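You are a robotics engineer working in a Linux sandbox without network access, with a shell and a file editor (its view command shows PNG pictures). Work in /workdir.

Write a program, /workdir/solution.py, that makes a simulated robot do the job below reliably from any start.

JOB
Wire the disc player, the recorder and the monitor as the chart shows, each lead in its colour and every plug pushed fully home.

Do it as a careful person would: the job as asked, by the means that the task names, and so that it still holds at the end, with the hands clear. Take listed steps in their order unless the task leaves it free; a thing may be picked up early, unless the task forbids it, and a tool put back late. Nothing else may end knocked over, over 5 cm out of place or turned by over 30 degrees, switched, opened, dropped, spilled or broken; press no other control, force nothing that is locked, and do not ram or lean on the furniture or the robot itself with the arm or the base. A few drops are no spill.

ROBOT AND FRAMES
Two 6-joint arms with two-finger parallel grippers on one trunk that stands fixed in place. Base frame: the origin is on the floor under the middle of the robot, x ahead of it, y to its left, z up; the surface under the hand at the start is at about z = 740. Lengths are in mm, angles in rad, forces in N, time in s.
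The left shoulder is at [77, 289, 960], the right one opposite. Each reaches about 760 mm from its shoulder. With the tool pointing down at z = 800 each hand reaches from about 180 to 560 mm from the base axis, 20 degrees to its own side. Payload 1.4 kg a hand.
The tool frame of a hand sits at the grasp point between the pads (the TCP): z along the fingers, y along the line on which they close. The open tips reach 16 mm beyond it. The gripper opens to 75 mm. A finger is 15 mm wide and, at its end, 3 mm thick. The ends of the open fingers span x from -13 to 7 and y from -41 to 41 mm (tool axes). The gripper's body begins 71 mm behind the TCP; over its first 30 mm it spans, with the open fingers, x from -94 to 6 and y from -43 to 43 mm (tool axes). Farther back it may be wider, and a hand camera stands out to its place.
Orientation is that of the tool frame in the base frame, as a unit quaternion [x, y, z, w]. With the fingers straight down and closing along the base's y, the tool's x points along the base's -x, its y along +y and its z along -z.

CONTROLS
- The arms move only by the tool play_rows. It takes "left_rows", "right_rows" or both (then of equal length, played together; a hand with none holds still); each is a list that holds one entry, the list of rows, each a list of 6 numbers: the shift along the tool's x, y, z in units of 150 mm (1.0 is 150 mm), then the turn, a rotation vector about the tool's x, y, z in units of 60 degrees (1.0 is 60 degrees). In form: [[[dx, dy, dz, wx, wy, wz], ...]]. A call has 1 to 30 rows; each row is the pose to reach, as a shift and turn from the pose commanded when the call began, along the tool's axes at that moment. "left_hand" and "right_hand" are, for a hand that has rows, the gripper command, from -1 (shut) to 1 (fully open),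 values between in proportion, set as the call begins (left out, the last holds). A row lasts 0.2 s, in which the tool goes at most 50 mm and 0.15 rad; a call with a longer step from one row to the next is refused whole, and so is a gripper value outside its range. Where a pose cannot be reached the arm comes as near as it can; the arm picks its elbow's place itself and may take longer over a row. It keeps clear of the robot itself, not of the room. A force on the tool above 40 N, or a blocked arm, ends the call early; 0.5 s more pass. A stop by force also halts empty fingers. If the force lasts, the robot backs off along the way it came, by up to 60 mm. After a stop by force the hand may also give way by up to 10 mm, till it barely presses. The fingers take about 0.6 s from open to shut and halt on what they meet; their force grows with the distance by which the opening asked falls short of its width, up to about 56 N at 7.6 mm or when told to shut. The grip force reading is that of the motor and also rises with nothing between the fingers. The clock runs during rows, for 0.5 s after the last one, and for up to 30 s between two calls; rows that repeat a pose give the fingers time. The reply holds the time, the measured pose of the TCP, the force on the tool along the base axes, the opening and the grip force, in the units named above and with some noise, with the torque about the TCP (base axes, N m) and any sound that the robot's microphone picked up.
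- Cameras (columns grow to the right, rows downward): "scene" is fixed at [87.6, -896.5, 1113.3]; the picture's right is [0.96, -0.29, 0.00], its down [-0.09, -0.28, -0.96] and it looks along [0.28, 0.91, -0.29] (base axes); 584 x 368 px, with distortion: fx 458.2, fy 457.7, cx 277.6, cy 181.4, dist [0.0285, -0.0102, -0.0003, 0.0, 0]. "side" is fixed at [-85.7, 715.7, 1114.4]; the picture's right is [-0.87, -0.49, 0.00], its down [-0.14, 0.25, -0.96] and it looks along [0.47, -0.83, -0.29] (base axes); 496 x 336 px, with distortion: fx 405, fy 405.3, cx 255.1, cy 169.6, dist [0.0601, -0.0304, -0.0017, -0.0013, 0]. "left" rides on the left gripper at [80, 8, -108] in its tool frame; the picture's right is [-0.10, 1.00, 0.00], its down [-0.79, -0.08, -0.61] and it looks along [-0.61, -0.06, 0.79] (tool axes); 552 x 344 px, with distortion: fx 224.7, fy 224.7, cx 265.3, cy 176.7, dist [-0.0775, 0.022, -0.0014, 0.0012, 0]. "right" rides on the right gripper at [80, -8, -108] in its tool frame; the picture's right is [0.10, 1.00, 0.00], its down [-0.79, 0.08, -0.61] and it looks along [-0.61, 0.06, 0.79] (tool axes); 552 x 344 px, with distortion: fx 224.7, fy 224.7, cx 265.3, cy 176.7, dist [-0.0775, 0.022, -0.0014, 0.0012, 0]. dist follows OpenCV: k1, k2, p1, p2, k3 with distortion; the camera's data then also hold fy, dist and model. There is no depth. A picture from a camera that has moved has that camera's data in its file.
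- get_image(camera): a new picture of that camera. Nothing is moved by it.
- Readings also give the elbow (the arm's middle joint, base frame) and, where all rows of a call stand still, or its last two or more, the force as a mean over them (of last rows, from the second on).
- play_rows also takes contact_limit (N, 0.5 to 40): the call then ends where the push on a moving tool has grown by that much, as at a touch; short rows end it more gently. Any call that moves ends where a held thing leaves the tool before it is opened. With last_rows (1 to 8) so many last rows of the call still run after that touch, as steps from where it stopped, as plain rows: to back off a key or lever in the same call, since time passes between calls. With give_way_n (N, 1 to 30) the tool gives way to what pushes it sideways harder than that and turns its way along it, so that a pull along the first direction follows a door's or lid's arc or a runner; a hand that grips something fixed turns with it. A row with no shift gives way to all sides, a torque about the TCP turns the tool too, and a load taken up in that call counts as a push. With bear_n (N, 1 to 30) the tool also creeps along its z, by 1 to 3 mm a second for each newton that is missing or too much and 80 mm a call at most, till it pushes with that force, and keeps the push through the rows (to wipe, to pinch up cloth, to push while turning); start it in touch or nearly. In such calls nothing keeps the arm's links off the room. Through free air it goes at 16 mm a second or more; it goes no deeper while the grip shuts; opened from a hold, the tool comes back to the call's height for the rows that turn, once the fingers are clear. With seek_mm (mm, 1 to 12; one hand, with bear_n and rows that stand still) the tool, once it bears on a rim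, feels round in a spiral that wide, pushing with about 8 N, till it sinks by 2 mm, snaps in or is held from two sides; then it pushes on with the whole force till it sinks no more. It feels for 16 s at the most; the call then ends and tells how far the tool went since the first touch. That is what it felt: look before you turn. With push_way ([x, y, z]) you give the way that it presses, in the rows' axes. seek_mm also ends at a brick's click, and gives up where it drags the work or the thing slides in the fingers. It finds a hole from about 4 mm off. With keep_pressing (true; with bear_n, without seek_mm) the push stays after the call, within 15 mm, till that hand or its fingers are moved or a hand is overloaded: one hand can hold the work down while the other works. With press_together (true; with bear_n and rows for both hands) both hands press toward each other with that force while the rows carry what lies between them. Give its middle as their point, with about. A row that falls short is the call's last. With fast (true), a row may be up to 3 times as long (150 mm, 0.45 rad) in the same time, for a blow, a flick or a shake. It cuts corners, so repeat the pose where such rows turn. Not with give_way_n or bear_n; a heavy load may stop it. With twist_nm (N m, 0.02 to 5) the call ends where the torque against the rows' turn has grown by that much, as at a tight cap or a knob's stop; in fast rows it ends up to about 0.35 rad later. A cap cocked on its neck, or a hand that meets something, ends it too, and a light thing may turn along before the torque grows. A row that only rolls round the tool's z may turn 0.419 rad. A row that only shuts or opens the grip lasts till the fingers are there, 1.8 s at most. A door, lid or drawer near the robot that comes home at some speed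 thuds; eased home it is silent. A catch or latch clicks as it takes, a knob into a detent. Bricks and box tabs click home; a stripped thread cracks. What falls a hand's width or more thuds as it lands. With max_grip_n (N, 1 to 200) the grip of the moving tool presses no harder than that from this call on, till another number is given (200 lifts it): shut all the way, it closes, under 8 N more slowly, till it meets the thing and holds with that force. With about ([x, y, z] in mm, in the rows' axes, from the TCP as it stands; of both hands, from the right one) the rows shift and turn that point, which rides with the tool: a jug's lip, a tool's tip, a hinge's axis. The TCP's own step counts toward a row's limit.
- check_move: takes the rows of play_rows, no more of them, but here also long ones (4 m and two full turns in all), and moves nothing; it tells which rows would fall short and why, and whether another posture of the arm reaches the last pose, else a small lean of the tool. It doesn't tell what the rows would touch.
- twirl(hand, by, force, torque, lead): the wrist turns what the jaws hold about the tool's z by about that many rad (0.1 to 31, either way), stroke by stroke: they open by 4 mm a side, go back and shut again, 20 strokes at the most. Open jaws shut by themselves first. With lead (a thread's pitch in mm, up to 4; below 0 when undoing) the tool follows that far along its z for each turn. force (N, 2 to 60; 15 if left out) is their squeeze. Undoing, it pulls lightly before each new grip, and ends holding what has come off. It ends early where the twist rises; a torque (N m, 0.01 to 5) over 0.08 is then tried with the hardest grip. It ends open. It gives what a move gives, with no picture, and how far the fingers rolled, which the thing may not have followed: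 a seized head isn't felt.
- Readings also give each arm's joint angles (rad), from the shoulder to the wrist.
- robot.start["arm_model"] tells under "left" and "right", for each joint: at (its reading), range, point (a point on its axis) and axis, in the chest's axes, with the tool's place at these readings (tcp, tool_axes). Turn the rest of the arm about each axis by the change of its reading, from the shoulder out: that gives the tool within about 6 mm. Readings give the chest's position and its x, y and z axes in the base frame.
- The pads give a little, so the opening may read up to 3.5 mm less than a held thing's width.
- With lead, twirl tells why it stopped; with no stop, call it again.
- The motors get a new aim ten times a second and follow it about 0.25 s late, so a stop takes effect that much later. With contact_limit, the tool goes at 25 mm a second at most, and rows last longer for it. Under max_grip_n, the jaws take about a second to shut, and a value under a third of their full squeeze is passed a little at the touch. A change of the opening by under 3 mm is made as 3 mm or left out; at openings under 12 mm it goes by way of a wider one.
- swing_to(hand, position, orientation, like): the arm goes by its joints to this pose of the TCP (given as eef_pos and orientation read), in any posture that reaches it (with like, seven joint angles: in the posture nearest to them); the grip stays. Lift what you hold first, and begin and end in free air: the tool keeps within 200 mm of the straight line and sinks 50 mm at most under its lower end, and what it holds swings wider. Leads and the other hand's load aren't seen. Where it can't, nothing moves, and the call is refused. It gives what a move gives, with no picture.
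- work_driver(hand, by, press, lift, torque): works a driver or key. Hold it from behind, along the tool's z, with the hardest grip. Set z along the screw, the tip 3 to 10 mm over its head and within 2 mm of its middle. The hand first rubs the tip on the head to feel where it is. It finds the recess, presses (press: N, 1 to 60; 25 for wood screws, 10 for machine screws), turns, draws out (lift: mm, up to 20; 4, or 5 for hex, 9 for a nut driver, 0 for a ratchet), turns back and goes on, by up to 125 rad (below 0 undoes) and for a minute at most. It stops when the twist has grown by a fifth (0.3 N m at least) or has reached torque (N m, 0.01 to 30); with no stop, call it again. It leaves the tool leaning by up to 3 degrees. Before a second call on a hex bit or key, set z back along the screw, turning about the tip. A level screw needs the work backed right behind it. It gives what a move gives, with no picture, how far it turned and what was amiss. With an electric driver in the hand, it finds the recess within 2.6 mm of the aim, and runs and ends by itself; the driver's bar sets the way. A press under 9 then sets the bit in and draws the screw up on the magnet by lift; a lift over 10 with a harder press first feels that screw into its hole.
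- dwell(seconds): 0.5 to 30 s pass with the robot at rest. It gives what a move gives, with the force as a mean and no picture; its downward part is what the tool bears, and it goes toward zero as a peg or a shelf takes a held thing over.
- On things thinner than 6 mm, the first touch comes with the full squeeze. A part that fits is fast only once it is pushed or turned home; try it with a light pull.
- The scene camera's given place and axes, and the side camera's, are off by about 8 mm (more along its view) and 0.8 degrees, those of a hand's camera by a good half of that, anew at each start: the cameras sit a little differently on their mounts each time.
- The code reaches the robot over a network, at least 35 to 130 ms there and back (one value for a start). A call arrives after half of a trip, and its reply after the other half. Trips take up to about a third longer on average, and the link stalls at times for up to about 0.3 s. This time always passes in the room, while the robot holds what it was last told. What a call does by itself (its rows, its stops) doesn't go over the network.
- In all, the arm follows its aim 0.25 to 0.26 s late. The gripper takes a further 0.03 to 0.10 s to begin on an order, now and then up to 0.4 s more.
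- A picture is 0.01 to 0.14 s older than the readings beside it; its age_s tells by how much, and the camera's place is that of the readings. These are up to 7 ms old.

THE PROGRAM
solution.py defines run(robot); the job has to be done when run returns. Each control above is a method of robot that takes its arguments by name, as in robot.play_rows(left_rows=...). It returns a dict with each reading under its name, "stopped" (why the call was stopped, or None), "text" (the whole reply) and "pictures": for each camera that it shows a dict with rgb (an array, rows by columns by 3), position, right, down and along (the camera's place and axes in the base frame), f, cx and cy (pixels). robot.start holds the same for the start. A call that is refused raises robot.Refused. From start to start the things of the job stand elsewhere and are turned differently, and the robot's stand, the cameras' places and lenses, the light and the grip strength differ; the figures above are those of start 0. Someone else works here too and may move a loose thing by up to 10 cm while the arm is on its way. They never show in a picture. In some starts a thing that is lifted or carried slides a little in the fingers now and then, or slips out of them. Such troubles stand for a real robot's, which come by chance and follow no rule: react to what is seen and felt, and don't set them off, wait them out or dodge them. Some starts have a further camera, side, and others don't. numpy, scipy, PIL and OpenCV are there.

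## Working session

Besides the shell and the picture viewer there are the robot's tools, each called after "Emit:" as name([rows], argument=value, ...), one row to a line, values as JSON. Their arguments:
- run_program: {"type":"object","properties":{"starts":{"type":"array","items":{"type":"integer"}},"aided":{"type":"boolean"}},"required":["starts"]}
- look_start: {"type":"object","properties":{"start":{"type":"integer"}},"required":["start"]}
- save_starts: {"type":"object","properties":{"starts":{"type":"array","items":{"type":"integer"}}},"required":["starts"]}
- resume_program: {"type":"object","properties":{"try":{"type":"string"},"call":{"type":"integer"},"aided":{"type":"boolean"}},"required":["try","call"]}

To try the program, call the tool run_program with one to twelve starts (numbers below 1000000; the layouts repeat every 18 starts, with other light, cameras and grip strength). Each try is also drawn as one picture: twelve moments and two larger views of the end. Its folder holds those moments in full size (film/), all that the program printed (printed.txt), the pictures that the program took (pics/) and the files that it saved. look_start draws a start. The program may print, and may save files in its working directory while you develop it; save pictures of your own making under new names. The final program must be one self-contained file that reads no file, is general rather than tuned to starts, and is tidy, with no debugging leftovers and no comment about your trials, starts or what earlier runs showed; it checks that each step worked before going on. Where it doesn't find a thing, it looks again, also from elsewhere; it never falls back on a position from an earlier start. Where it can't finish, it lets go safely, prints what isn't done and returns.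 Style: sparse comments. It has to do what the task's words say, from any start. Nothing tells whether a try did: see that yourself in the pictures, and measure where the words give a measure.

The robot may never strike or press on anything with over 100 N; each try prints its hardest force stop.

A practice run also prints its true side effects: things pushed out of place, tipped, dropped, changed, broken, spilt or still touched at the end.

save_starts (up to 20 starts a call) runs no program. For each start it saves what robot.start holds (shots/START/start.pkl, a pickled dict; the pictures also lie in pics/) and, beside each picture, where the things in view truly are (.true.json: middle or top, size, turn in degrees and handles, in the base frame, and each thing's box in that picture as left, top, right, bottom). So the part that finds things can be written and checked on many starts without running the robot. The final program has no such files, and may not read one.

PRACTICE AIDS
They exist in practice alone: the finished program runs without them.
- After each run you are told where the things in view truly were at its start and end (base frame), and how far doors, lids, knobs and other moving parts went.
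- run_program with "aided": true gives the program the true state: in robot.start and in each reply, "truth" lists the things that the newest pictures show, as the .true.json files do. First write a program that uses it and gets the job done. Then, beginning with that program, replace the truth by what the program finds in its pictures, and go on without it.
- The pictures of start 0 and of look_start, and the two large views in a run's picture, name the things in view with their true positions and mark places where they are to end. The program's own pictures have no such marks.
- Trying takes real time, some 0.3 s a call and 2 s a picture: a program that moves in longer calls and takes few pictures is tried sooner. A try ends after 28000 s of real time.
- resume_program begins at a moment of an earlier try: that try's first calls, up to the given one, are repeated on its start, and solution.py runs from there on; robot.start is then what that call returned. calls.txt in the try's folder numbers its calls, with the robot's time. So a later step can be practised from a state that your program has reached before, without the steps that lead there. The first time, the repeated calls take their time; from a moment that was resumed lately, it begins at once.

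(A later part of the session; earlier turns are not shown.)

```bash
cd /workdir && sed -n 1,420p solution.py
```

```text
"""Wires the disc player, the recorder and the monitor.

The hand cameras find the panels by their print, which also calibrates the arms, and the plugs by colour and outline.
Each plug is lifted, lined up, and rocked in under a growing push till it is heard to snap home.
"""
import contextlib
import itertools

import cv2
import numpy as np
from scipy.optimize import least_squares, linear_sum_assignment
from scipy.spatial.transform import Rotation

UP = np.array([0., 0., 1.])
JOINTS = [0, 1, 3, 4, 5, 6]


# ---------------------------------------------------------------- geometry

def turn(w):
    return cv2.Rodrigues(np.asarray(w, float))[0]


def turn_of(R):
    return Rotation.from_matrix(R).as_rotvec()


def unit(v):
    return v / np.linalg.norm(v, axis=-1, keepdims=True)


def ahead(yaw):
    return np.array([np.cos(yaw), np.sin(yaw), 0.])


def tool_axes(yaw, pitch):
    """Fingers down, swung by pitch toward the heading yaw."""
    return turn([0, 0, yaw]) @ turn([0, -pitch, 0]) @ np.diag([-1., 1., -1.])


class View:
    """A picture with its lens, the camera's pose and the mask of what the fingers leave free."""

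    def __init__(self, pic):
        self.rgb = pic['rgb'].astype(np.float32)
        self.f = np.array([pic['f'], pic.get('fy', pic['f'])])
        self.c = np.array([pic['cx'], pic['cy']])
        self.dist = np.array(pic.get('dist', np.zeros(5)), float)
        self.p = np.array(pic['position'], float)
        self.R = Rotation.from_matrix(np.array([pic['right'], pic['down'], pic['along']]).T).as_matrix()
        self.free = np.ones(self.rgb.shape[:2], np.float32)

    def pixels(self, X, pose=None):
        p, R = pose or (self.p, self.R)
        X = (X - p) @ R
        depth = np.maximum(X[..., 2], .4 * np.hypot(X[..., 0], X[..., 1]) + 1e-6)
        x, y = X[..., 0] / depth, X[..., 1] / depth
        k1, k2, p1, p2, k3 = self.dist
        r2 = x * x + y * y
        d = 1 + r2 * (k1 + r2 * (k2 + r2 * k3))
        return np.stack([x * d + 2 * p1 * x * y + p2 * (r2 + 2 * x * x),
                         y * d + 2 * p2 * x * y + p1 * (r2 + 2 * y * y)], -1) * self.f + self.c

    def sample(self, X, image=None):
        at = self.pixels(X).astype(np.float32)
        return (cv2.remap(self.rgb if image is None else image, at, None, cv2.INTER_LINEAR),
                cv2.remap(self.free, at, None, cv2.INTER_LINEAR))


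# ---------------------------------------------------------------- the front panels

INK = {'yellow': (205, 165, 35), 'white': (205, 205, 205), 'red': (185, 40, 35), 'black': (115, 130, 142)}
WORD_WIDTH = {'VIDEO': 24.5, 'AUDIO': 25.5, 'LEFT': 19.5, 'RIGHT': 24.5, 'ANT': 16.3, 'IN': 7.6, 'OUT': 16.5}
SOCKET_HEIGHT = 45.
DOTS = 2.


class Panel:
    """A drawing of a front panel: u runs right and v up from its first socket, in mm."""

    def __init__(self, name, face, ink, span, title, vent, sockets):
        self.name, self.span, self.sockets = name, span, sockets
        self.corner = np.array([span[0] - 10, 50])
        s = 8
        image = np.empty((100 * s, (span[1] - span[0] + 20) * s, 3), np.float32)
        image[:] = face

        def at(u, v):
            return int((u - self.corner[0]) * s), int((self.corner[1] - v) * s)

        def write(text, u, v, width, height):
            m = np.zeros((160, 110 * len(text)), np.uint8)
            x = w = 0
            for word in text.split():
                cv2.putText(m, word, (x + w + 18, 120), cv2.FONT_HERSHEY_SIMPLEX, 4, 255, 17)
                x, y, w, h = cv2.boundingRect(m)
            m = cv2.resize(m[y:y + h, x:x + w], (int(width * s), int(height * s)), interpolation=cv2.INTER_AREA)
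            x, y = at(u - width / 2, v + height / 2)
            part = image[y:y + m.shape[0], x:x + m.shape[1]]
            part += m[..., None] / 255 * (ink - part)

        self.marks = []
        for label, (u, colour) in sockets.items():
            hole = 3.1 if colour == 'black' else 2.1
            for r, shade in ((9, INK[colour]), (5, face), (hole + .8, (100, 102, 105)), (hole, (25, 25, 28))):
                cv2.circle(image, at(u, 0), int(r * s), shade, -1)
            for word, v in zip(label.split(), (22.5, 13.9)):
                write(word, u, v, WORD_WIDTH[word], 5.6)
            self.marks += [(u, 0, 11, 10.5), (u, 18, 14, 8)]
        u, v, width, height = title
        write(name, u, v, width, height)
        self.marks += [(u + k * width / 4, v, width / 4 + 2, 6) for k in (-1, 1)]
        if vent:
            for u in vent[0] + 6 * np.arange(12) - 33:
                cv2.rectangle(image, at(u - 1.2, vent[1] + 7), at(u + 1.2, vent[1] - 7), (30, 30, 30), -1)
            self.marks += [(vent[0] + k * 27, vent[1], 13, 9) for k in (-1, 1)]
        self.image = cv2.resize(image, None, fx=DOTS / s, fy=DOTS / s, interpolation=cv2.INTER_AREA)

    def cut(self, mark, blur):
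        """The drawing around a mark, and the (u, v) of its first pixel."""
        u, v, a, b = mark
        x, y = int((u - a - self.corner[0]) * DOTS), int((self.corner[1] - v - b) * DOTS)
        part = self.image[y - 6:y + int(2 * b * DOTS) + 6, x - 6:x + int(2 * a * DOTS) + 6]
        part = cv2.GaussianBlur(part, (0, 0), blur[0] * DOTS, sigmaY=blur[1] * DOTS)[6:-6, 6:-6]
        return part, self.corner + np.array([x + .5, -y - .5]) / DOTS


PANELS = [
    Panel('DISC PLAYER', (130, 134, 140), (35, 35, 38), (-120, 114), (-78.9, -28.3, 76, 8.2), (73.7, -28.7),
          {'VIDEO OUT': (0, 'yellow'), 'LEFT OUT': (40, 'white'), 'RIGHT OUT': (80, 'red')}),
    Panel('RECORDER', (32, 38, 48), (190, 190, 190), (-33, 333), (4.4, -26.6, 55, 7.4), None,
          {'VIDEO IN': (0, 'yellow'), 'LEFT IN': (40, 'white'), 'RIGHT IN': (80, 'red'), 'ANT IN': (145, 'black'),
           'VIDEO OUT': (210, 'yellow'), 'AUDIO OUT': (250, 'white'), 'ANT OUT': (295, 'black')}),
    Panel('MONITOR', (175, 165, 140), (40, 38, 35), (-24, 191), (5.7, -28.6, 48, 7.4), (154, -28.7),
          {'ANT IN': (0, 'black'), 'VIDEO IN': (42, 'yellow'), 'AUDIO IN': (82, 'white'), 'VIDEO OUT': (140, 'yellow')}),
]


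def on_panel(place, u, v):
    x, y, yaw, z = place
    u, v = np.broadcast_arrays(u, v)
    return np.stack([x + u * np.sin(yaw), y - u * np.cos(yaw), z + v], -1)


def likeness(image, free, pattern, least=.55):
    """Normalised colour correlation over the free pixels only."""
    def corr(a, b):
        return cv2.matchTemplate(np.ascontiguousarray(a), np.ascontiguousarray(b), cv2.TM_CCORR)

    one = np.ones(pattern.shape[:2], np.float32)
    n = np.maximum(corr(free, one), 1e-3)
    image, pattern = image - image.mean((0, 1)), pattern - pattern.mean((0, 1))
    seen = image * free[..., None]
    both, a, b = corr(seen, pattern), corr((seen * image).sum(2), one), corr(free, (pattern ** 2).sum(2))
    for k in range(3):
        sa, sb = corr(seen[..., k], one), corr(free, pattern[..., k])
        both, a, b = both - sa * sb / n, a - sa * sa / n, b - sb * sb / n
    return np.where(n > least * one.size, both / np.sqrt(np.maximum(a, n) * np.maximum(b, n)), -1)


def match_marks(view, d, place, margin):
    """Rings and print of panel d, found near where place puts them: (d, u, v, pixel, score)."""
    found, m = [], int(margin * DOTS)
    for mark in PANELS[d].marks:
        u, v = mark[:2]
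        px = view.pixels(on_panel(place, u + np.array([0, 1, 0]), v + np.array([0, 0, 1])))
        scale = np.linalg.norm(px[1:] - px[0], axis=1)
        if scale.min() < .3 or (px[0] < 0).any() or (px[0] > view.free.shape[::-1]).any():
            continue
        pattern, first = PANELS[d].cut(mark, .7 / scale)
        h, w = pattern.shape[:2]
        image, free = view.sample(on_panel(place, *np.meshgrid(first[0] + np.arange(-m, w + m) / DOTS,
                                                               first[1] - np.arange(-m, h + m) / DOTS)))
        if free.mean() < .2:
            continue
        score = likeness(image, free, pattern)
        j, i = np.unravel_index(score.argmax(), score.shape)
        if not (0 < min(i, j) and max(i, j) < 2 * m) or score[j, i] < .7 or score[j - 1:j + 2, i - 1:i + 2].min() < 0:
            continue
        di, dj = ((a - c) / 2 / min(a - 2 * b + c, -1e-9) for a, b, c in (score[j, i - 1:i + 2], score[j - 1:j + 2, i]))
        pixel = view.pixels(on_panel(place, u + (i + di - m) / DOTS, v - (j + dj - m) / DOTS))
        found.append((d, u, v, pixel, score[j, i]))
    return found


def socket_candidates(view, d, z):
    """The best-looking spots for each socket of panel d anywhere in the picture: (score, u, point)."""
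    U, V = np.meshgrid(np.arange(-450., 450), np.arange(90., -90, -1))
    best = {}
    for x in (465, 510, 560, 615):
        k = (x - view.p[0]) / (520 - view.p[0])
        place = (x, view.p[1], 0, view.p[2] + (z - view.p[2]) * k)
        image, free = view.sample(on_panel(place, U, V))
        for u, _ in PANELS[d].sockets.values():
            pattern = cv2.resize(PANELS[d].cut((u, 7.5, 14, 18.5), (1, 1.2))[0], None, fx=1 / DOTS, fy=1 / DOTS)
            score = cv2.matchTemplate(image, pattern, cv2.TM_CCOEFF_NORMED)
            score *= cv2.erode(free, np.ones((15, 15)))[26:26 + score.shape[0], 14:14 + score.shape[1]]
            for _ in range(2):
                j, i = np.unravel_index(score.argmax(), score.shape)
                best.setdefault(u, []).append((score[j, i], u, on_panel(place, U[j, i] + 13.5, V[j, i] - 25.5)))
                score[max(j - 12, 0):j + 12, max(i - 12, 0):i + 12] = 0
    out = []
    for spots in best.values():
        kept = []
        for spot in sorted(spots, key=lambda s: -s[0]):
            if spot[0] > .55 and all(np.linalg.norm(view.pixels(spot[2]) - view.pixels(k[2])) > 6 for k in kept):
                kept.append(spot)
        out += kept[:2]
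    return out


# ---------------------------------------------------------------- the fingers in the hand's picture

# Tool frame, y counted from the pad's face: the outer edge on the camera's side, and the pad's far edge.
FINGER_BACK = np.array([(9, 2.55, 8.8), (9, 6.7, -14.2), (9, 12.2, -27.2), (9, 18.5, -42.2), (9, 22.3, -52.2),
                        (9, 22.6, -59.2)])
FINGER_FRONT = np.array([(-9.5, 0, 7.8), (-17.7, 0, -2.2), (-29.7, .5, -17.2), (-43.4, 1.5, -32.2)])
FINGER_TIP = np.array([9, 1, 12.4])


def finger_points(points, side, width):
    return (points + [0, width / 2, 0]) * [1, side, 1]


def fit_mount(views, mount):
    """The camera's true pose on the hand, from the outline of the fingers in (view, opening) pairs."""
    def pose(x):
        return mount[0] + x[:3], mount[1] @ turn(x[3:] / 100)

    outlines = []
    for view, width in views:
        spots = []
        for side in (-1, 1):
            for line, out in ((FINGER_BACK, side), (FINGER_FRONT, -side))[:1 + (width > 50)]:
                line = finger_points(line, side, width)
                spots += [(a + (b - a) * t, b - a, (0, out, 0)) for a, b in zip(line, line[1:])
                          for t in (.1, .3, .5, .7, .9)]
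            spots += [(finger_points(FINGER_TIP, side, width), (0, 1, 0), (0, 0, 1))] * 4
        outlines.append((view, cv2.GaussianBlur(view.rgb, (0, 0), .7).max(2), *map(np.array, zip(*spots))))
    x = np.zeros(6)
    for reach in (20, 14, 9, 6, 4, 3, 2):
        edges = []
        for view, grey, X, along, out in outlines:
            p = view.pixels(X, pose(x))
            normal = unit(view.pixels(X + unit(along), pose(x)) - p)[:, ::-1] * [1, -1]
            normal *= np.sign(((view.pixels(X + out, pose(x)) - p) * normal).sum(1))[:, None]
            s = np.arange(-reach - 1, reach + 1.01, .25)
            line = cv2.remap(grey, (p[:, None] + normal[:, None] * s[:, None]).astype(np.float32), None, cv2.INTER_LINEAR)
            rise, inside = line[:, 8:] - line[:, :-8], line[:, :-8]
            k = (rise / (inside + 5) / (1 + np.maximum(inside - 60, 0) / 10)).argmax(1)
            rise = rise * (abs(np.arange(rise.shape[1]) - k[:, None]) < 8)
            top = np.maximum(rise - .7 * rise.max(1, keepdims=True), 0) + 1e-9
            edges.append((view, X, normal, p + normal * (top @ s[4:-4] / top.sum(1))[:, None],
                          np.clip(rise.max(1) / 25, 0, 1)))

        def misfit(x):
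            r = np.concatenate([((v.pixels(X, pose(x)) - e) * n).sum(1) * w for v, X, n, e, w in edges])
            c = .25 * reach
            return np.r_[np.sign(r) * c * np.sqrt(np.log1p((r / c) ** 2)) / .5, x / [4, 4, 4, .5, .5, .5]]

        fit = least_squares(misfit, x, method='lm', diff_step=None)
        x = fit.x
    weight = np.concatenate([e[4] for e in edges])
    return pose(x), np.average(abs(fit.fun[:-6]) < 1.2 * weight, weights=weight)


def finger_mask(view, mount, width):
    mask = np.zeros(view.free.shape, np.uint8)

    def fill(points):
        cv2.fillConvexPoly(mask, cv2.convexHull(np.round(view.pixels(points, mount)).astype(np.int32)), 1)

    back = np.vstack([FINGER_TIP, FINGER_BACK, (9, 23, -72)])
    front = np.array([(0, 0, 12.4), (-9, 0, 8.8), (-27, 0, -14.2), (-39, 0, -27.2), (-52, 0, -42.2), (-65, 0, -52.2),
                      (-80, 0, -59.2), (-90, 0, -72)])
    for side in (-1, 1):
        for k in range(len(back) - 1):
            fill(finger_points(np.vstack([back[k:k + 2], back[k:k + 2] * [1, 0, 1], front[k:k + 2]]), side, width))
    fill(np.array([(x, y, z) for x in (9, -90) for y in (-50, 50) for z in (-62, -105)]))
    return 1 - cv2.dilate(mask, np.ones((3, 3))).astype(np.float32)


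# ---------------------------------------------------------------- one arm

STIFFNESS = np.array([80., 80, 80, 10, 10, 10])  # N m a radian
BENDING = np.array([.0022, .0008, .0005, .005, .005, .005])  # radians a N m that the readings don't show
HAND = np.array([(x, y, z) for x in (-94, 6) for y in (-43, 43) for z in (-71, -101)]
                + [(x, y, -108) for x in (60, 100) for y in (-35, 35)] + [(9, -35, -45), (9, 35, -45)])
STAND = np.array([180, 440, 890])  # the corner of the robot's own stand


class Arm:
    """Kinematics and joint-level control of one arm through the rows of play_rows."""

    def __init__(self, robot, side):
        self.robot, self.side, self.sign = robot, side, 1 if side == 'left' else -1
        start, model = robot.start, robot.start['arm_model'][side]
        chest, axes = np.array(start['chest position']), np.array(start['chest axes']).T
        self.zero, self.limits = np.array(model['at'])[JOINTS], np.array(model['range'])[JOINTS]
        self.points = np.array(model['point'])[JOINTS] @ axes.T + chest
        self.axes = unit(np.array(model['axis'])[JOINTS] @ axes.T)
        self.home = axes @ model['tcp'] + chest, Rotation.from_matrix(axes @ np.array(model['tool_axes']).T).as_matrix()
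        self.q, self.play = self.zero.copy(), np.zeros(6)
        self.order = self.q.copy()
        self.lag = np.array([[[-1., -1, -1, -1, -1, -1], [1, 1, 1, 1, 1, 1]],
                             [[-1, -1.2, -1.6, -1, -.7, -1], [1, 1, 1, 1, 1, 1]]])  # fast and slow, each way
        self.mounts, self.mount, self.other = [], None, None
        self.snapped = False
        self.read(start)

    def chain(self, q):
        """The tool's pose, and each joint's point and axis."""
        R, t, points, axes = np.eye(3), np.zeros(3), [], []
        for point, axis, angle in zip(self.points, self.axes, q - self.zero):
            points.append(R @ point + t)
            axes.append(R @ axis)
            R = R @ turn(axis * angle)
            t = points[-1] - R @ point
        return R @ self.home[0] + t, R @ self.home[1], np.array(points), np.array(axes)

    def jacobian(self, q, point=np.zeros(3)):
        p, R, points, axes = self.chain(q)
        return np.vstack([np.cross(axes, p + R @ point - points).T, axes.T])

    def solve(self, p, R, q, model=None):
        """The joint angles that come nearest to the pose, with the elbow kept bent."""
        low, high = np.minimum(self.limits[:, 0] + [0, 0, .35, 0, 0, 0], q), self.limits[:, 1]
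        for _ in range(15):
            p1, R1 = (model or self.chain)(q)[:2]
            J = self.jacobian(q) * np.repeat([1, 200], 3)[:, None]
            error = np.r_[p - p1, 200 * turn_of(R @ R1.T)]
            step = np.linalg.solve(J.T @ J + np.eye(6), J.T @ error)
            J = J * np.where(step < 0, q > low, q < high)
            step = np.linalg.solve(J.T @ J + np.eye(6), J.T @ error)
            q = np.clip(q + step * min(1, .4 / (abs(step).max() + 1e-12)), low, high)
            if abs(step).max() < 1e-4:
                break
        return q

    def weight(self, q):
        """The rough torque of gravity on each joint, N m."""
        p, R, points, axes = self.chain(q)
        masses = np.array([0, 1.4, 1., .45, .4, .75])
        centres = np.array([points[0], points[1:3].mean(0), points[2:4].mean(0), points[4], points[5],
                            p + R @ [-35, 0, -90]])
        return np.array([axes[j] @ np.cross(masses[j:] @ (centres[j:] - points[j]), -9.81e-3 * UP) for j in range(6)])

    def slack(self, q):
        """How far an order must lead each joint to overcome its friction."""
        return [.007, .002, .002, .013, .013, .012] + abs(self.weight(q)) * [0, .0019, .0026, .004, 0, 0]

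    def told_mount(self, view, p, R):
        """The camera's pose on the hand as the robot believes it to be."""
        self.mounts.append(np.r_[(view.p - p) @ R, turn_of(R.T @ view.R)])
        mount = np.median(self.mounts, 0)
        return mount[:3], turn(mount[3:])

    def read(self, reply):
        self.width = reply[self.side + '_width']
        self.arrive(np.array(reply[self.side + '_joint angles'])[JOINTS])

    def arrive(self, q):
        self.play = np.clip(self.play + (q - self.q) / .0035, -1, 1)
        self.q = q

    def send(self, orders, opening=None):
        """Play joint orders as rows; steps that are too long are split."""
        path = [self.order]
        for q in np.clip(orders, *(self.limits + [.01, -.01]).T):
            (p0, R0), (p1, R1) = self.chain(path[-1])[:2], self.chain(q)[:2]
            n = int(max(np.linalg.norm(p1 - p0) / 44, np.linalg.norm(turn_of(R0.T @ R1)) / .13)) + 1
            path += list(np.linspace(path[-1], q, n + 1)[1:])
        options = {} if opening is None else {self.side + '_hand': float(np.clip(opening / 37.55 - 1, -1, 1))}
        for k in range(1, len(path), 30):
            p0, R0 = self.chain(self.order)[:2]
            rows = [np.r_[(p - p0) @ R0 / 150, turn_of(R0.T @ R) * 3 / np.pi].tolist()
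                    for p, R, _, _ in map(self.chain, path[k:k + 30])]
            reply = self.robot.play_rows(**{self.side + '_rows': [rows]}, **options)
            self.read(reply)
            self.snapped |= 'snap' in reply['text']
            self.order = path[k:k + 30][-1]
            if reply['stopped']:
                self.other.read(reply)
                self.order, self.other.order = self.q, self.other.q
                return False
            if 'out of reach' in reply['text']:
                self.read(self.robot.play_rows(**{self.side + '_rows': [[[0] * 6] * 3]}))
                self.order = self.q + self.lead(self.q, self.play)
                return False
        return True

    def strain(self):
        """How far the tool trails its order."""
        return np.linalg.norm(self.chain(self.order)[0] - self.chain(self.q)[0])

    def lead(self, q, way, slow=1):
        return np.where(way > 0, self.lag[slow, 1], self.lag[slow, 0]) * self.slack(q)

    def follow(self, path, slow, opening=None, rest=1, learn=True):
        """Go through joint positions, leading each joint by its friction, which is learnt in free air."""
        lead, way, last, orders = self.order - self.q, np.zeros(6), self.q, []
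        for q in path:
            moves = abs(q - last) > 6e-4
            way[moves] = np.sign(q - last)[moves]
            last = np.where(moves, q, last)
            orders.append(q + np.where(way == 0, lead, self.lead(q, way, slow)))
        done = self.send(orders + orders[-1:] * rest, opening)
        if done and learn:
            felt = (self.order - self.q) / self.slack(self.q)
            for k, s in enumerate((-1, 1)):
                self.lag[slow, k] += .6 * (way == s) * (s * np.clip(s * felt, -.5, 2.8) - self.lag[slow, k])
        return done

    def creep(self, path):
        """Short steps in which each joint keeps its present lead, unless it turns round."""
        way = path[-1] - self.q
        lead = np.where(way * self.play > 0, self.order - self.q, self.lead(self.q, way))
        self.send([np.where(abs(way) > 5e-4, q + lead, self.order) for q in path + path[-1:]])

    def reaches(self, p, R, model):
```

```bash
cd /workdir && sed -n 420,860p solution.py
```

```text
    def reaches(self, p, R, model):
        """The margin, in rad, by which the arm can take this pose."""
        heading = np.arctan2(*(p - self.points[0])[1::-1]) * self.axes[0, 2]
        q = self.solve(p, R, self.solve(p, R, np.array([heading, .6, 1.2, .4, 1.57, 0])), model)
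        told, axes = self.chain(q)[:2]
        if np.linalg.norm(model(q)[0] - p) > 1 or (abs(told + HAND @ axes.T) < STAND).all(1).any():
            return -1.
        return min((q - self.limits[:, 0] - [0, 0, .45, 0, 0, 0]).min(), (self.limits[:, 1] - q).min())


# ---------------------------------------------------------------- where things truly are

class World:
    """A Kalman filter over the panels' places and the errors of both arms, fed by the hand cameras."""

    # offsets, play, sag, base tilt, mount, and what remains of the camera's pose
    ARM_SPREAD = np.r_[.025, .02, .025, .05, .05, .05, [.003] * 6, .001, .001, .002, .01, .01, .003, .012, .012,
                       [2.5] * 3, [.007] * 3, [.7] * 3, [.004] * 3]

    def __init__(self):
        self.x = np.r_[520, 280, 0, 520, 150, 0, 520, -230, 0, 740 + SOCKET_HEIGHT, np.zeros(64)]
        self.P = np.diag(np.r_[[60, 300, .2] * 3, 1.5, self.ARM_SPREAD, self.ARM_SPREAD] ** 2)
        self.known = [False] * 3
        self.seen_at = {}

    @property
    def table(self):
        return self.x[9] - SOCKET_HEIGHT

    def place(self, d, x=None):
        x = self.x if x is None else x
        return (*x[3 * d:3 * d + 3], x[9])

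    def socket(self, d, label):
        return on_panel(self.place(d), PANELS[d].sockets[label][0], 0.), ahead(self.place(d)[2])

    def clearance(self, X):
        """How far points lie in front of the row of devices."""
        corners = np.array([on_panel(self.place(d), u, 0.) for d in range(3) for u in PANELS[d].span])
        corners = corners[np.argsort(corners[:, 1])]
        beyond = np.maximum(np.maximum(corners[0, 1] - X[..., 1], X[..., 1] - corners[-1, 1]), 0)
        return np.interp(X[..., 1], corners[:, 1], corners[:, 0]) - X[..., 0] + beyond

    @staticmethod
    def part(arm):
        return slice(10, 42) if arm.side == 'left' else slice(42, 74)

    def calibrated(self, arm):
        return self.P.diagonal()[self.part(arm)][:6].max() < .03 ** 2

    def camera(self, arm, q, x=None, slopes=False):
        e = (self.x if x is None else x)[self.part(arm)]
        weight = arm.weight(q)
        p, R, points, axes = arm.chain(q + e[:6] + e[6:12] * arm.play + e[12:18] * weight)
        tilt, rest, base = turn([*e[18:20], 0]), turn(e[29:32]), arm.points[0]
        tcp = base + tilt @ (p - base) + e[26:29]
        R = rest @ tilt @ R
        p, Rc = tcp + R @ (arm.mount[0] + e[20:23]), R @ arm.mount[1] @ turn(e[23:26])
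        if not slopes:
            return p, Rc

        def about(axes, point):
            return np.vstack([np.cross(axes, p - point).T, axes.T])

        joints, zero = about(axes, points), np.zeros((3, 3))
        return (p, Rc), np.hstack([joints, joints * arm.play, joints * weight, about(np.eye(3)[:2], base),
                                   np.vstack([R, zero]), np.vstack([zero, Rc]), np.vstack([np.eye(3), zero]),
                                   about(np.eye(3), tcp)])

    def tool(self, arm, q=None):
        p, R = self.camera(arm, arm.q if q is None else q)
        R = R @ arm.mount[1].T
        return p - R @ arm.mount[0], R

    def age(self, arm, doubt=1.):
        """Forget the remainder of the last picture as the arm moves on."""
        moved = abs(arm.q - self.seen_at.get(arm.side, arm.q + 1)).max()
        self.seen_at[arm.side] = arm.q
        keep = .85 * np.exp(-moved / .15)
        k = np.arange(74)[self.part(arm)][26:]
        self.x[k] *= keep
        self.P[k] *= keep
        self.P[:, k] *= keep
        self.P[k, k] += (1 - keep ** 2) * (doubt * self.ARM_SPREAD[26:]) ** 2
        self.P[range(9), range(9)] += np.tile([.1, .1, .0004], 3) ** 2

    def update(self, arm, view, marks, guess=None, noise=.3):
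        """The state and covariance that the marks lead to, and which marks agree with it."""
        x = self.x.copy() if guess is None else guess
        d, u, v, seen, score = map(np.array, zip(*marks))
        rows = np.arange(len(d))
        for soft in (30, 10, 4, 2, 1.2, 1):
            pose, slopes = self.camera(arm, arm.q, x, True)
            yaw = x[3 * d + 2]
            X = on_panel((x[3 * d], x[3 * d + 1], yaw, x[9]), u, v)
            px = view.pixels(X, pose)
            G = np.stack([view.pixels(X + e * .01, pose) - px for e in np.eye(3)], -1) * 100
            H = np.zeros((len(d), 2, 74))
            H[rows, :, 3 * d], H[rows, :, 3 * d + 1], H[:, :, 9] = G[..., 0], G[..., 1], G[..., 2]
            H[rows, :, 3 * d + 2] = G[..., 0] * (u * np.cos(yaw))[:, None] + G[..., 1] * (u * np.sin(yaw))[:, None]
            H[:, :, self.part(arm)] = np.concatenate([-G, np.cross(G, (X - pose[0])[:, None])], -1) @ slopes
            miss = np.linalg.norm(seen - px, axis=1)
            spread = noise * np.where(v == 0, 1, 1.4) * (1 + 5 * np.maximum(.9 - score, 0))
            H = H.reshape(-1, 74)
            S = H @ self.P @ H.T + np.diag(np.repeat(spread ** 2 * (1 + (miss / soft) ** 2) ** 2, 2))
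            gain = np.linalg.solve(S, H @ self.P).T
            x = self.x + gain @ ((seen - px).ravel() + H @ (x - self.x))
        P = self.P - gain @ H @ self.P
        return x, (P + P.T) / 2, miss < 1.3

    def track(self, arm, view, panels, x=None, margins=(6,)):
        """Match the panels' marks and fit the state to them, without adopting it."""
        x, P, marks = self.x if x is None else x, self.P, []
        for margin in margins:
            view.p, view.R = self.camera(arm, arm.q, x)
            marks = [m for d in panels for m in match_marks(view, d, self.place(d, x), margin)]
            if len(marks) < 2:
                return self.x, self.P, []
            x, P, good = self.update(arm, view, marks, x.copy())
            marks = list(itertools.compress(marks, good))
        return x, P, marks

    def search(self, arm, view, d):
        """Look for panel d anywhere in the picture."""
        view.p, view.R = self.camera(arm, arm.q)
        pairs = []
        for a, b in itertools.combinations(socket_candidates(view, d, self.x[9]), 2):
            gap = (a[2] - view.p) / (a[2] - view.p)[0] - (b[2] - view.p) / (b[2] - view.p)[0]
            if a[1] != b[1] and abs(gap[2]) < .35 * abs(gap[1]) and 400 < view.p[0] + (b[1] - a[1]) / gap[1] < 700:
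                pairs.append((a[0] + b[0], (b[1] - a[1]) / gap[1],
                              [(d, s[1], 0, view.pixels(s[2]), 1) for s in (a, b)], a))
        best = None
        for _, depth, marks, a in sorted(pairs, key=lambda p: -p[0])[:6]:
            x = self.x.copy()
            spot = view.p + (a[2] - view.p) / (a[2] - view.p)[0] * depth
            x[3 * d:3 * d + 3] = spot[0], spot[1] + a[1], 0
            eye = view.p, view.R
            x = self.update(arm, view, marks, x, 1.)[0]
            x, P, marks = self.track(arm, view, [d], x, (10, 6, 3))
            view.p, view.R = eye
            worth = sum(m[4] > .8 for m in marks)
            if worth >= 6 and (best is None or worth > best[0]):
                best = worth, x, P
        if best:
            _, self.x, self.P = best
            self.known[d] = True
        return bool(best)

    def loosen(self, d, by):
        """Allow for device d having slid."""
        k = np.arange(3 * d, 3 * d + 3)
        self.P[k, k] += (by * np.array([1, .5, .003])) ** 2

    def missing(self, view, d):
        """Whether panel d should show in the picture, but does not."""
        X = on_panel(self.place(d), *np.array(PANELS[d].marks)[:, :2].T)
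        due = (view.sample(X[None])[1][0] > .5) & (np.linalg.norm(X - view.p, axis=1) < 430)
        return due.sum() >= max(5 * sum(mark[0] == d for mark in view.marks), 6)

    def recover(self, arm, view, d):
        """Find panel d again after it has slid."""
        def worth(fit):
            return sum(mark[4] - .65 for mark in fit[2])

        before, best = self.P.copy(), (None, None, [])
        self.loosen(d, 35)
        for shift in ((0, 0, 0), (15, -10, .08), (15, 10, -.08), (35, 0, 0), (-30, 0, 0),
                      (0, 20, 0), (0, -20, 0), (60, 0, 0)):
            x = self.x.copy()
            x[3 * d:3 * d + 3] += shift
            best = max(best, self.track(arm, view, [d], x, (22, 8, 3)), key=worth)
        if worth(best) > .45 and len(best[2]) > 2:
            self.x, self.P, view.marks = best
        elif not self.search(arm, view, d):
            self.P = before
        view.p, view.R = self.camera(arm, arm.q)
        return self.P is not before

    def observe(self, arm, view, doubt=1., search=False):
        """Take in a hand picture; afterwards the view has its true pose and the marks that were seen."""
        self.age(arm, doubt)
        view.marks = []
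        panels = [d for d in range(3) if self.known[d]]
        if search and not self.calibrated(arm):
            for d in (1, 0, 2):
                self.search(arm, view, d)
        else:
            x, P, marks = self.track(arm, view, panels, margins=(12, 4) if search or doubt > 1 else (5,))
            if len(marks) >= 2:
                self.x, self.P = x, P
            for d in range(3):
                if search and not self.known[d]:
                    self.search(arm, view, d)
            view.marks = marks
        view.p, view.R = self.camera(arm, arm.q)


# ---------------------------------------------------------------- the plugs

RADIUS, HALF_BODY = 6.5, 13.
TIP = {'yellow': 31., 'white': 31., 'red': 31., 'black': 27.}
TIP_SHOWS = {'yellow': -.5, 'white': -.5, 'red': -.5, 'black': 1.5}  # where its edge appears in a hand's picture
COLOURS = ('yellow', 'white', 'red', 'black')


class Plug:
    def __init__(self, colour, centre, yaw=0., worth=0., view=None):
        self.colour, self.centre, self.yaw, self.worth = colour, centre, (yaw + np.pi) % (2 * np.pi) - np.pi, worth
        self.view, self.cable = view, []

    def become(self, other):
        self.centre, self.yaw, self.view = other.centre, other.yaw, other.view
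        self.cable = trace(self)

    def join(self, socket, way):
        """Take the cable as it is traced from the other end, which also tells the plug's tip from its tail."""
        self.cable = trace_from(socket, way, self) or self.cable
        if self.cable and (self.centre - self.cable[0].centre) @ ahead(self.yaw) < 0:
            self.yaw -= np.copysign(np.pi, self.yaw)

    def points(self, along, left=0., up=0.):
        return (self.centre + np.multiply.outer(along, ahead(self.yaw))
                + np.multiply.outer(left, ahead(self.yaw + np.pi / 2)) + np.multiply.outer(up, UP))


def strength(rgb, colour):
    """A channel in which a plug of this colour stands out."""
    r, g, b = np.moveaxis(rgb, -1, 0)
    return {'yellow': (r + g) / 2 - b, 'red': r - (g + b) / 2,
            'white': np.minimum(r, b), 'black': -np.maximum(r, b)}[colour]


def rays(view):
    h, w = view.free.shape
    px = np.stack(np.meshgrid(np.arange(w), np.arange(h)), -1).reshape(-1, 1, 2).astype(np.float32)
    K = np.array([[view.f[0], 0, view.c[0]], [0, view.f[1], view.c[1]], [0, 0, 1]])
    xy = cv2.undistortPoints(px, K, view.dist).reshape(h, w, 2)
    return np.dstack([xy, np.ones((h, w))]) @ view.R.T


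def colour_maps(view):
    """How much each pixel looks like each colour of lead, judged against the blue of the table."""
    log = np.log(cv2.GaussianBlur(view.rgb, (0, 0), .7) + 8)
    warm = log[..., 0] - log[..., 2]
    below = (rays(view)[..., 2] < -.3) & (view.free > 0)
    if below.sum() < 500:
        below = view.free > 0
    blue = below & (warm < np.percentile(warm[below], 15) + .12)
    weight = cv2.blur(blue.astype(np.float32), (91, 91))[..., None]
    table = (cv2.blur(log * blue[..., None], (91, 91)) + .02 * np.median(log[blue], 0)) / (weight + .02)
    r, g, b = np.moveaxis(log - table, -1, 0)

    def above(x, level, soft):
        return np.clip((x - level) / soft + .5, 0, 1).astype(np.float32)

    return {'yellow': above(g - b, .65, .4) * above(g, -.8, .3) * above(g - r, -.75, .2),
            'red': above(r - g, .62, .4),
            'white': above(r - b, .3, .15) * above(b, -.45, .2) * above(r, .12, .25) * above(b - g, -.5, .2),
            'black': above(r - b, .1, .2) * above(-b, .68, .3) * above(-r, .2, .2),
            'table': above(b - r, -.3, .15) * above(b, -.9, .3) * above(-r, -.45, .2)}


def plug_outline(eye, centre, axis):
    """Points on the outline of a plug's body and sleeve, and the outward direction at each."""
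    sight = unit(centre - eye)
    n = unit(np.cross(axis, sight))
    m = np.cross(n, axis)
    m *= -np.sign((m @ sight) * (axis @ sight) + 1e-9)
    spots = []
    for side in (n, -n):
        spots += [(axis * s + side * RADIUS, side) for s in (-10, -6, -2, 2, 6, 10)]
        for angle in (.15, .45, .75):
            out = m * np.cos(angle) + side * np.sin(angle)
            spots.append((axis * HALF_BODY + out * RADIUS, out + axis * .5))
        for angle in (.9, 1.1):
            out = -m * np.cos(angle) + side * np.sin(angle)
            spots.append((-axis * HALF_BODY + out * RADIUS, out - axis * .5))
        spots += [(axis * s + side * (3 + (s + 25) * .11), side) for s in (-24, -22)]
    X, out = map(np.array, zip(*spots))
    return centre + X, out


def fit_plug(view, colour, centre, yaw):
    """Fit a lying plug to its outline. Gives its centre, its heading and the share of the outline that fits."""
    def outline(x):
        return plug_outline(view.p, centre + [x[0], x[1], 0], ahead(yaw + x[2]))

    channel = cv2.GaussianBlur(strength(view.rgb, colour), (0, 0), .6)
    x, spread = np.zeros(3), np.array([5, 5, .2])
    for reach in (3., 2., 1.2):
        X, out = outline(x)
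        p = view.pixels(X)
        normal = unit(view.pixels(X + out) - p)
        scale = view.f[0] / ((centre - view.p) @ view.R[:, 2])
        s = np.arange(-1, 1.01, .04) * (max(reach * scale, 1.5) + 1)
        at = (p[:, None] + normal[:, None] * s[:, None]).astype(np.float32)
        line = cv2.remap(channel, at, None, cv2.INTER_LINEAR)
        k = max(int(round(1 / (s[1] - s[0]))), 1)
        drop = line[:, :-2 * k] - line[:, 2 * k:]
        best = drop.argmax(1)
        near = abs(np.arange(drop.shape[1]) - best[:, None]) <= 2 * k
        top = np.maximum(drop - .7 * drop.max(1, keepdims=True), 0) * near + 1e-9
        edge = p + normal * (top @ s[k:-k] / top.sum(1))[:, None]
        seen = cv2.remap(view.free, at[:, 25:26], None, cv2.INTER_LINEAR)[:, 0] > .5
        weight = np.clip(drop.max(1) / max(.6 * np.median(drop.max(1)), 8), 0, 1) * seen

        def misfit(x):
            r = ((view.pixels(outline(x)[0]) - edge) * normal).sum(1) * weight
            c = max(.3 * reach * scale, .5)
            return np.r_[np.sign(r) * c * np.sqrt(np.log1p((r / c) ** 2)) / .4, x / spread]

        fit = least_squares(misfit, x + 1e-3, method='lm', x_scale=spread, max_nfev=60)
        x = fit.x
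    r = abs(fit.fun[:len(weight)]) * .4
    good = (weight > .5) & (r < weight * max(.7 * scale, .6))
    return centre + [x[0], x[1], 0], yaw + x[2], good.sum() / max(seen.sum(), .7 * len(seen))


def tail(view, colour, centre, yaw):
    """From 0 to 1: how unbroken the body's colour runs on behind a plug."""
    X = Plug(colour, centre, yaw).points(np.arange(6., -31, -1)[None], np.array([-1.5, 0, 1.5, -11, 11])[:, None])
    level, free = view.sample(X, strength(view.rgb, colour))
    ground = np.percentile(level[3:], 30)
    own = np.clip((level[:3].max(0) - ground) / max(np.median(level[:3, :13]) - ground, 5), 0, 1)
    own = np.where(free[1] > .5, own, .7)[20:]
    return (own.min() + own.mean()) / 2


def lying_plugs(view, world, colours, near=None, reach=450., heading=None):
    """The plugs on the table, within reach of a point and roughly of one heading if these are given."""
    maps, z, found = view.maps, world.table + RADIUS, []
    c = view.p if near is None else near
    X = np.stack(np.broadcast_arrays(*np.meshgrid(c[0] + np.arange(-reach, reach, 1.5),
                                                  c[1] + np.arange(-reach, reach, 1.5)), z), -1)
    room = (world.clearance(X) > 6) & (np.linalg.norm(X - view.p, axis=-1) < 2.4 * (view.p[2] - z))
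    inner = np.array([(s, t) for s in (-11, -5, 0, 5, 10) for t in (-4, 0, 4)] + [(s, 0) for s in range(-30, -15, 2)])
    outer = np.array([(s, t) for s in (-8, 0, 8) for t in (-10, 10)]
                     + [(-30, -7), (-30, 7), (22, 0), (25, 0), (28, 0), (33, 0)])
    ring = np.array([ahead(a) * r for a in np.arange(0, 6.2, .3) for r in (22, 32)])
    flanks = np.array([[(s, side * t) for s in range(-20, 21, 5) for t in range(14, 40, 4)] for side in (-1, 1)])
    shifts = np.array([(s, t) for s in range(-15, 16, 3) for t in range(-8, 9, 2)])
    yaws = np.radians(np.arange(-180, 180, 7.5)) if heading is None else heading + np.radians(np.arange(-35, 36, 5))
    A = np.array([[ahead(y), ahead(y + np.pi / 2)] for y in yaws])
    for colour in colours:
        seen = maps[colour] * view.free
        crossed = np.maximum(seen, .6 * view.free * np.max([maps[other] for other in COLOURS], 0))
        layer = view.sample(X, seen)[0] * room
        mass = cv2.GaussianBlur(layer, (0, 0), 3.5)
        peaks = np.argwhere((mass == cv2.dilate(mass, np.ones((5, 5)))) & (mass > .45) & (cv2.blur(layer, (31, 31)) < .55))
        tries = []
        for j, i in sorted(peaks, key=lambda k: -mass[tuple(k)])[:40]:
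            table, free = view.sample(X[j, i] + ring[None], maps['table'])
            if (table * free).sum() < .4 * free.sum():
                continue
            centres = X[j, i] + shifts @ A
            inside, outside = (view.sample((centres[:, :, None] + (k @ A)[:, None]).reshape(-1, len(k), 3), m)[0].mean(1)
                               for k, m in ((inner, crossed), (outer, seen)))
            scores, centres = inside - outside, centres.reshape(-1, 3)
            while scores.max() > .55:
                k = scores.argmax()
                beside = centres[k] + flanks @ A[k // len(shifts)]
                table = view.sample(beside, np.maximum(maps['table'], 1 - view.free))[0]
                if np.maximum(table, world.clearance(beside) < 6).mean(1).min() > .25:
                    tries.append((scores[k], centres[k], yaws[k // len(shifts)]))
                scores[np.linalg.norm(centres - centres[k], axis=1) < 10] = 0
        fits = []
        for score, centre, yaw in sorted(tries, key=lambda t: -t[0]):
            if any(np.linalg.norm(centre - plug.centre) < 8 for plug in fits):
                continue
            *fitted, quality = fit_plug(view, colour, centre, yaw)
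            if quality > .5:
                centre, yaw = fitted
            if heading is None and tail(view, colour, centre, yaw + np.pi) > max(tail(view, colour, centre, yaw) + .05, .5):
                centre, yaw, quality = fit_plug(view, colour, centre, yaw + np.pi)
            steep = (view.p[2] - z) / np.linalg.norm(centre - view.p)
            fits.append(Plug(colour, centre, yaw, quality * score ** 3 * steep, view))
        kept = []
        for plug in sorted(fits, key=lambda p: -p.worth):
            if all(np.linalg.norm(plug.centre - k.points(np.arange(-15, 16, 5)), axis=1).min() > 9 for k in kept):
                kept.append(plug)
        found += kept
    return found


def merged(plugs):
    """One entry for each plug from several pictures, the best seen first."""
    out = []
    for plug in sorted(plugs, key=lambda p: -p.worth):
        same = [p for p in out if p.colour == plug.colour and np.linalg.norm(p.centre - plug.centre) < 20
                and (p.view is not plug.view or min(p.worth, plug.worth) < .25)]
        if same:
            min(same, key=lambda p: np.linalg.norm(p.centre - plug.centre)).worth += plug.worth
        else:
            out.append(plug)
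    return sorted(out, key=lambda p: -p.worth)


def pairings(plugs, count):
    """The ways to take so many pairs from the plugs."""
    if count == 0:
        yield []
    for i, j in itertools.combinations(range(len(plugs) * bool(count)), 2):
        for rest in pairings(plugs[i + 1:j] + plugs[j + 1:], count - 1):
            yield [[plugs[i], plugs[j]]] + rest


def unlike_ends(a, b):
    """How little two plugs look like the ends of one lead that lies in a U."""
    return (min(abs(np.linalg.norm(a.centre - b.centre) - 80) / 40, 3) + .5 * (1 - np.cos(a.yaw - b.yaw))
            + 4 / (1 + 5 * a.worth) + 4 / (1 + 5 * b.worth))


def fouling(plug, views, colours):
    """The area of other cables that all the near views show where the fingertips will grip."""
    along, left = (k.reshape(1, -1) for k in np.meshgrid(np.arange(-11., 12), np.r_[-16:-7, 8:17]))
    X = plug.points(along, left, np.array([[-4.5], [0], [4]]))
    seen = [np.max([view.sample(X, view.maps[colour] * view.free)[0] * (abs(left) > 11 * (colour == plug.colour))
                    for colour in colours], 0) for view in views]
    return (np.min(seen, 0) > .5).sum(1).max()


def clutter(spot, view):
    """From 0 to 1: how surely the picture shows another cable near this spot."""
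    if view is None:
        return 0.
    X = spot.points(*np.meshgrid(np.arange(-20., 21, 2), np.arange(-20., 21, 2)), -4.)
    return min(sum(view.sample(X, view.maps[c] * view.free)[0].sum() for c in COLOURS if c != spot.colour) / 30, 1)


def trace(plug):
    """The cable behind a lying plug, as places to grip 5 mm apart."""
    if plug.view is None:
        return []
    ridge = cv2.morphologyEx(strength(plug.view.rgb, plug.colour), cv2.MORPH_TOPHAT, np.ones((11, 11))) * plug.view.free
    sleeve = plug.points(np.arange(-32., -23)[None], np.arange(-3., 4)[:, None])
    level = max(plug.view.sample(sleeve, ridge)[0].max(0).mean(), 10)
    ridge = np.clip((ridge / level - .2) / .55, 0, 1)
    spot, yaw, found = plug.points(-26.), plug.yaw, []
    bends = np.linspace(-.45, .45, 19)
    for _ in range(38):
        yaws = yaw + bends[:, None, None] + bends[::3, None] * np.arange(5) * .6
```

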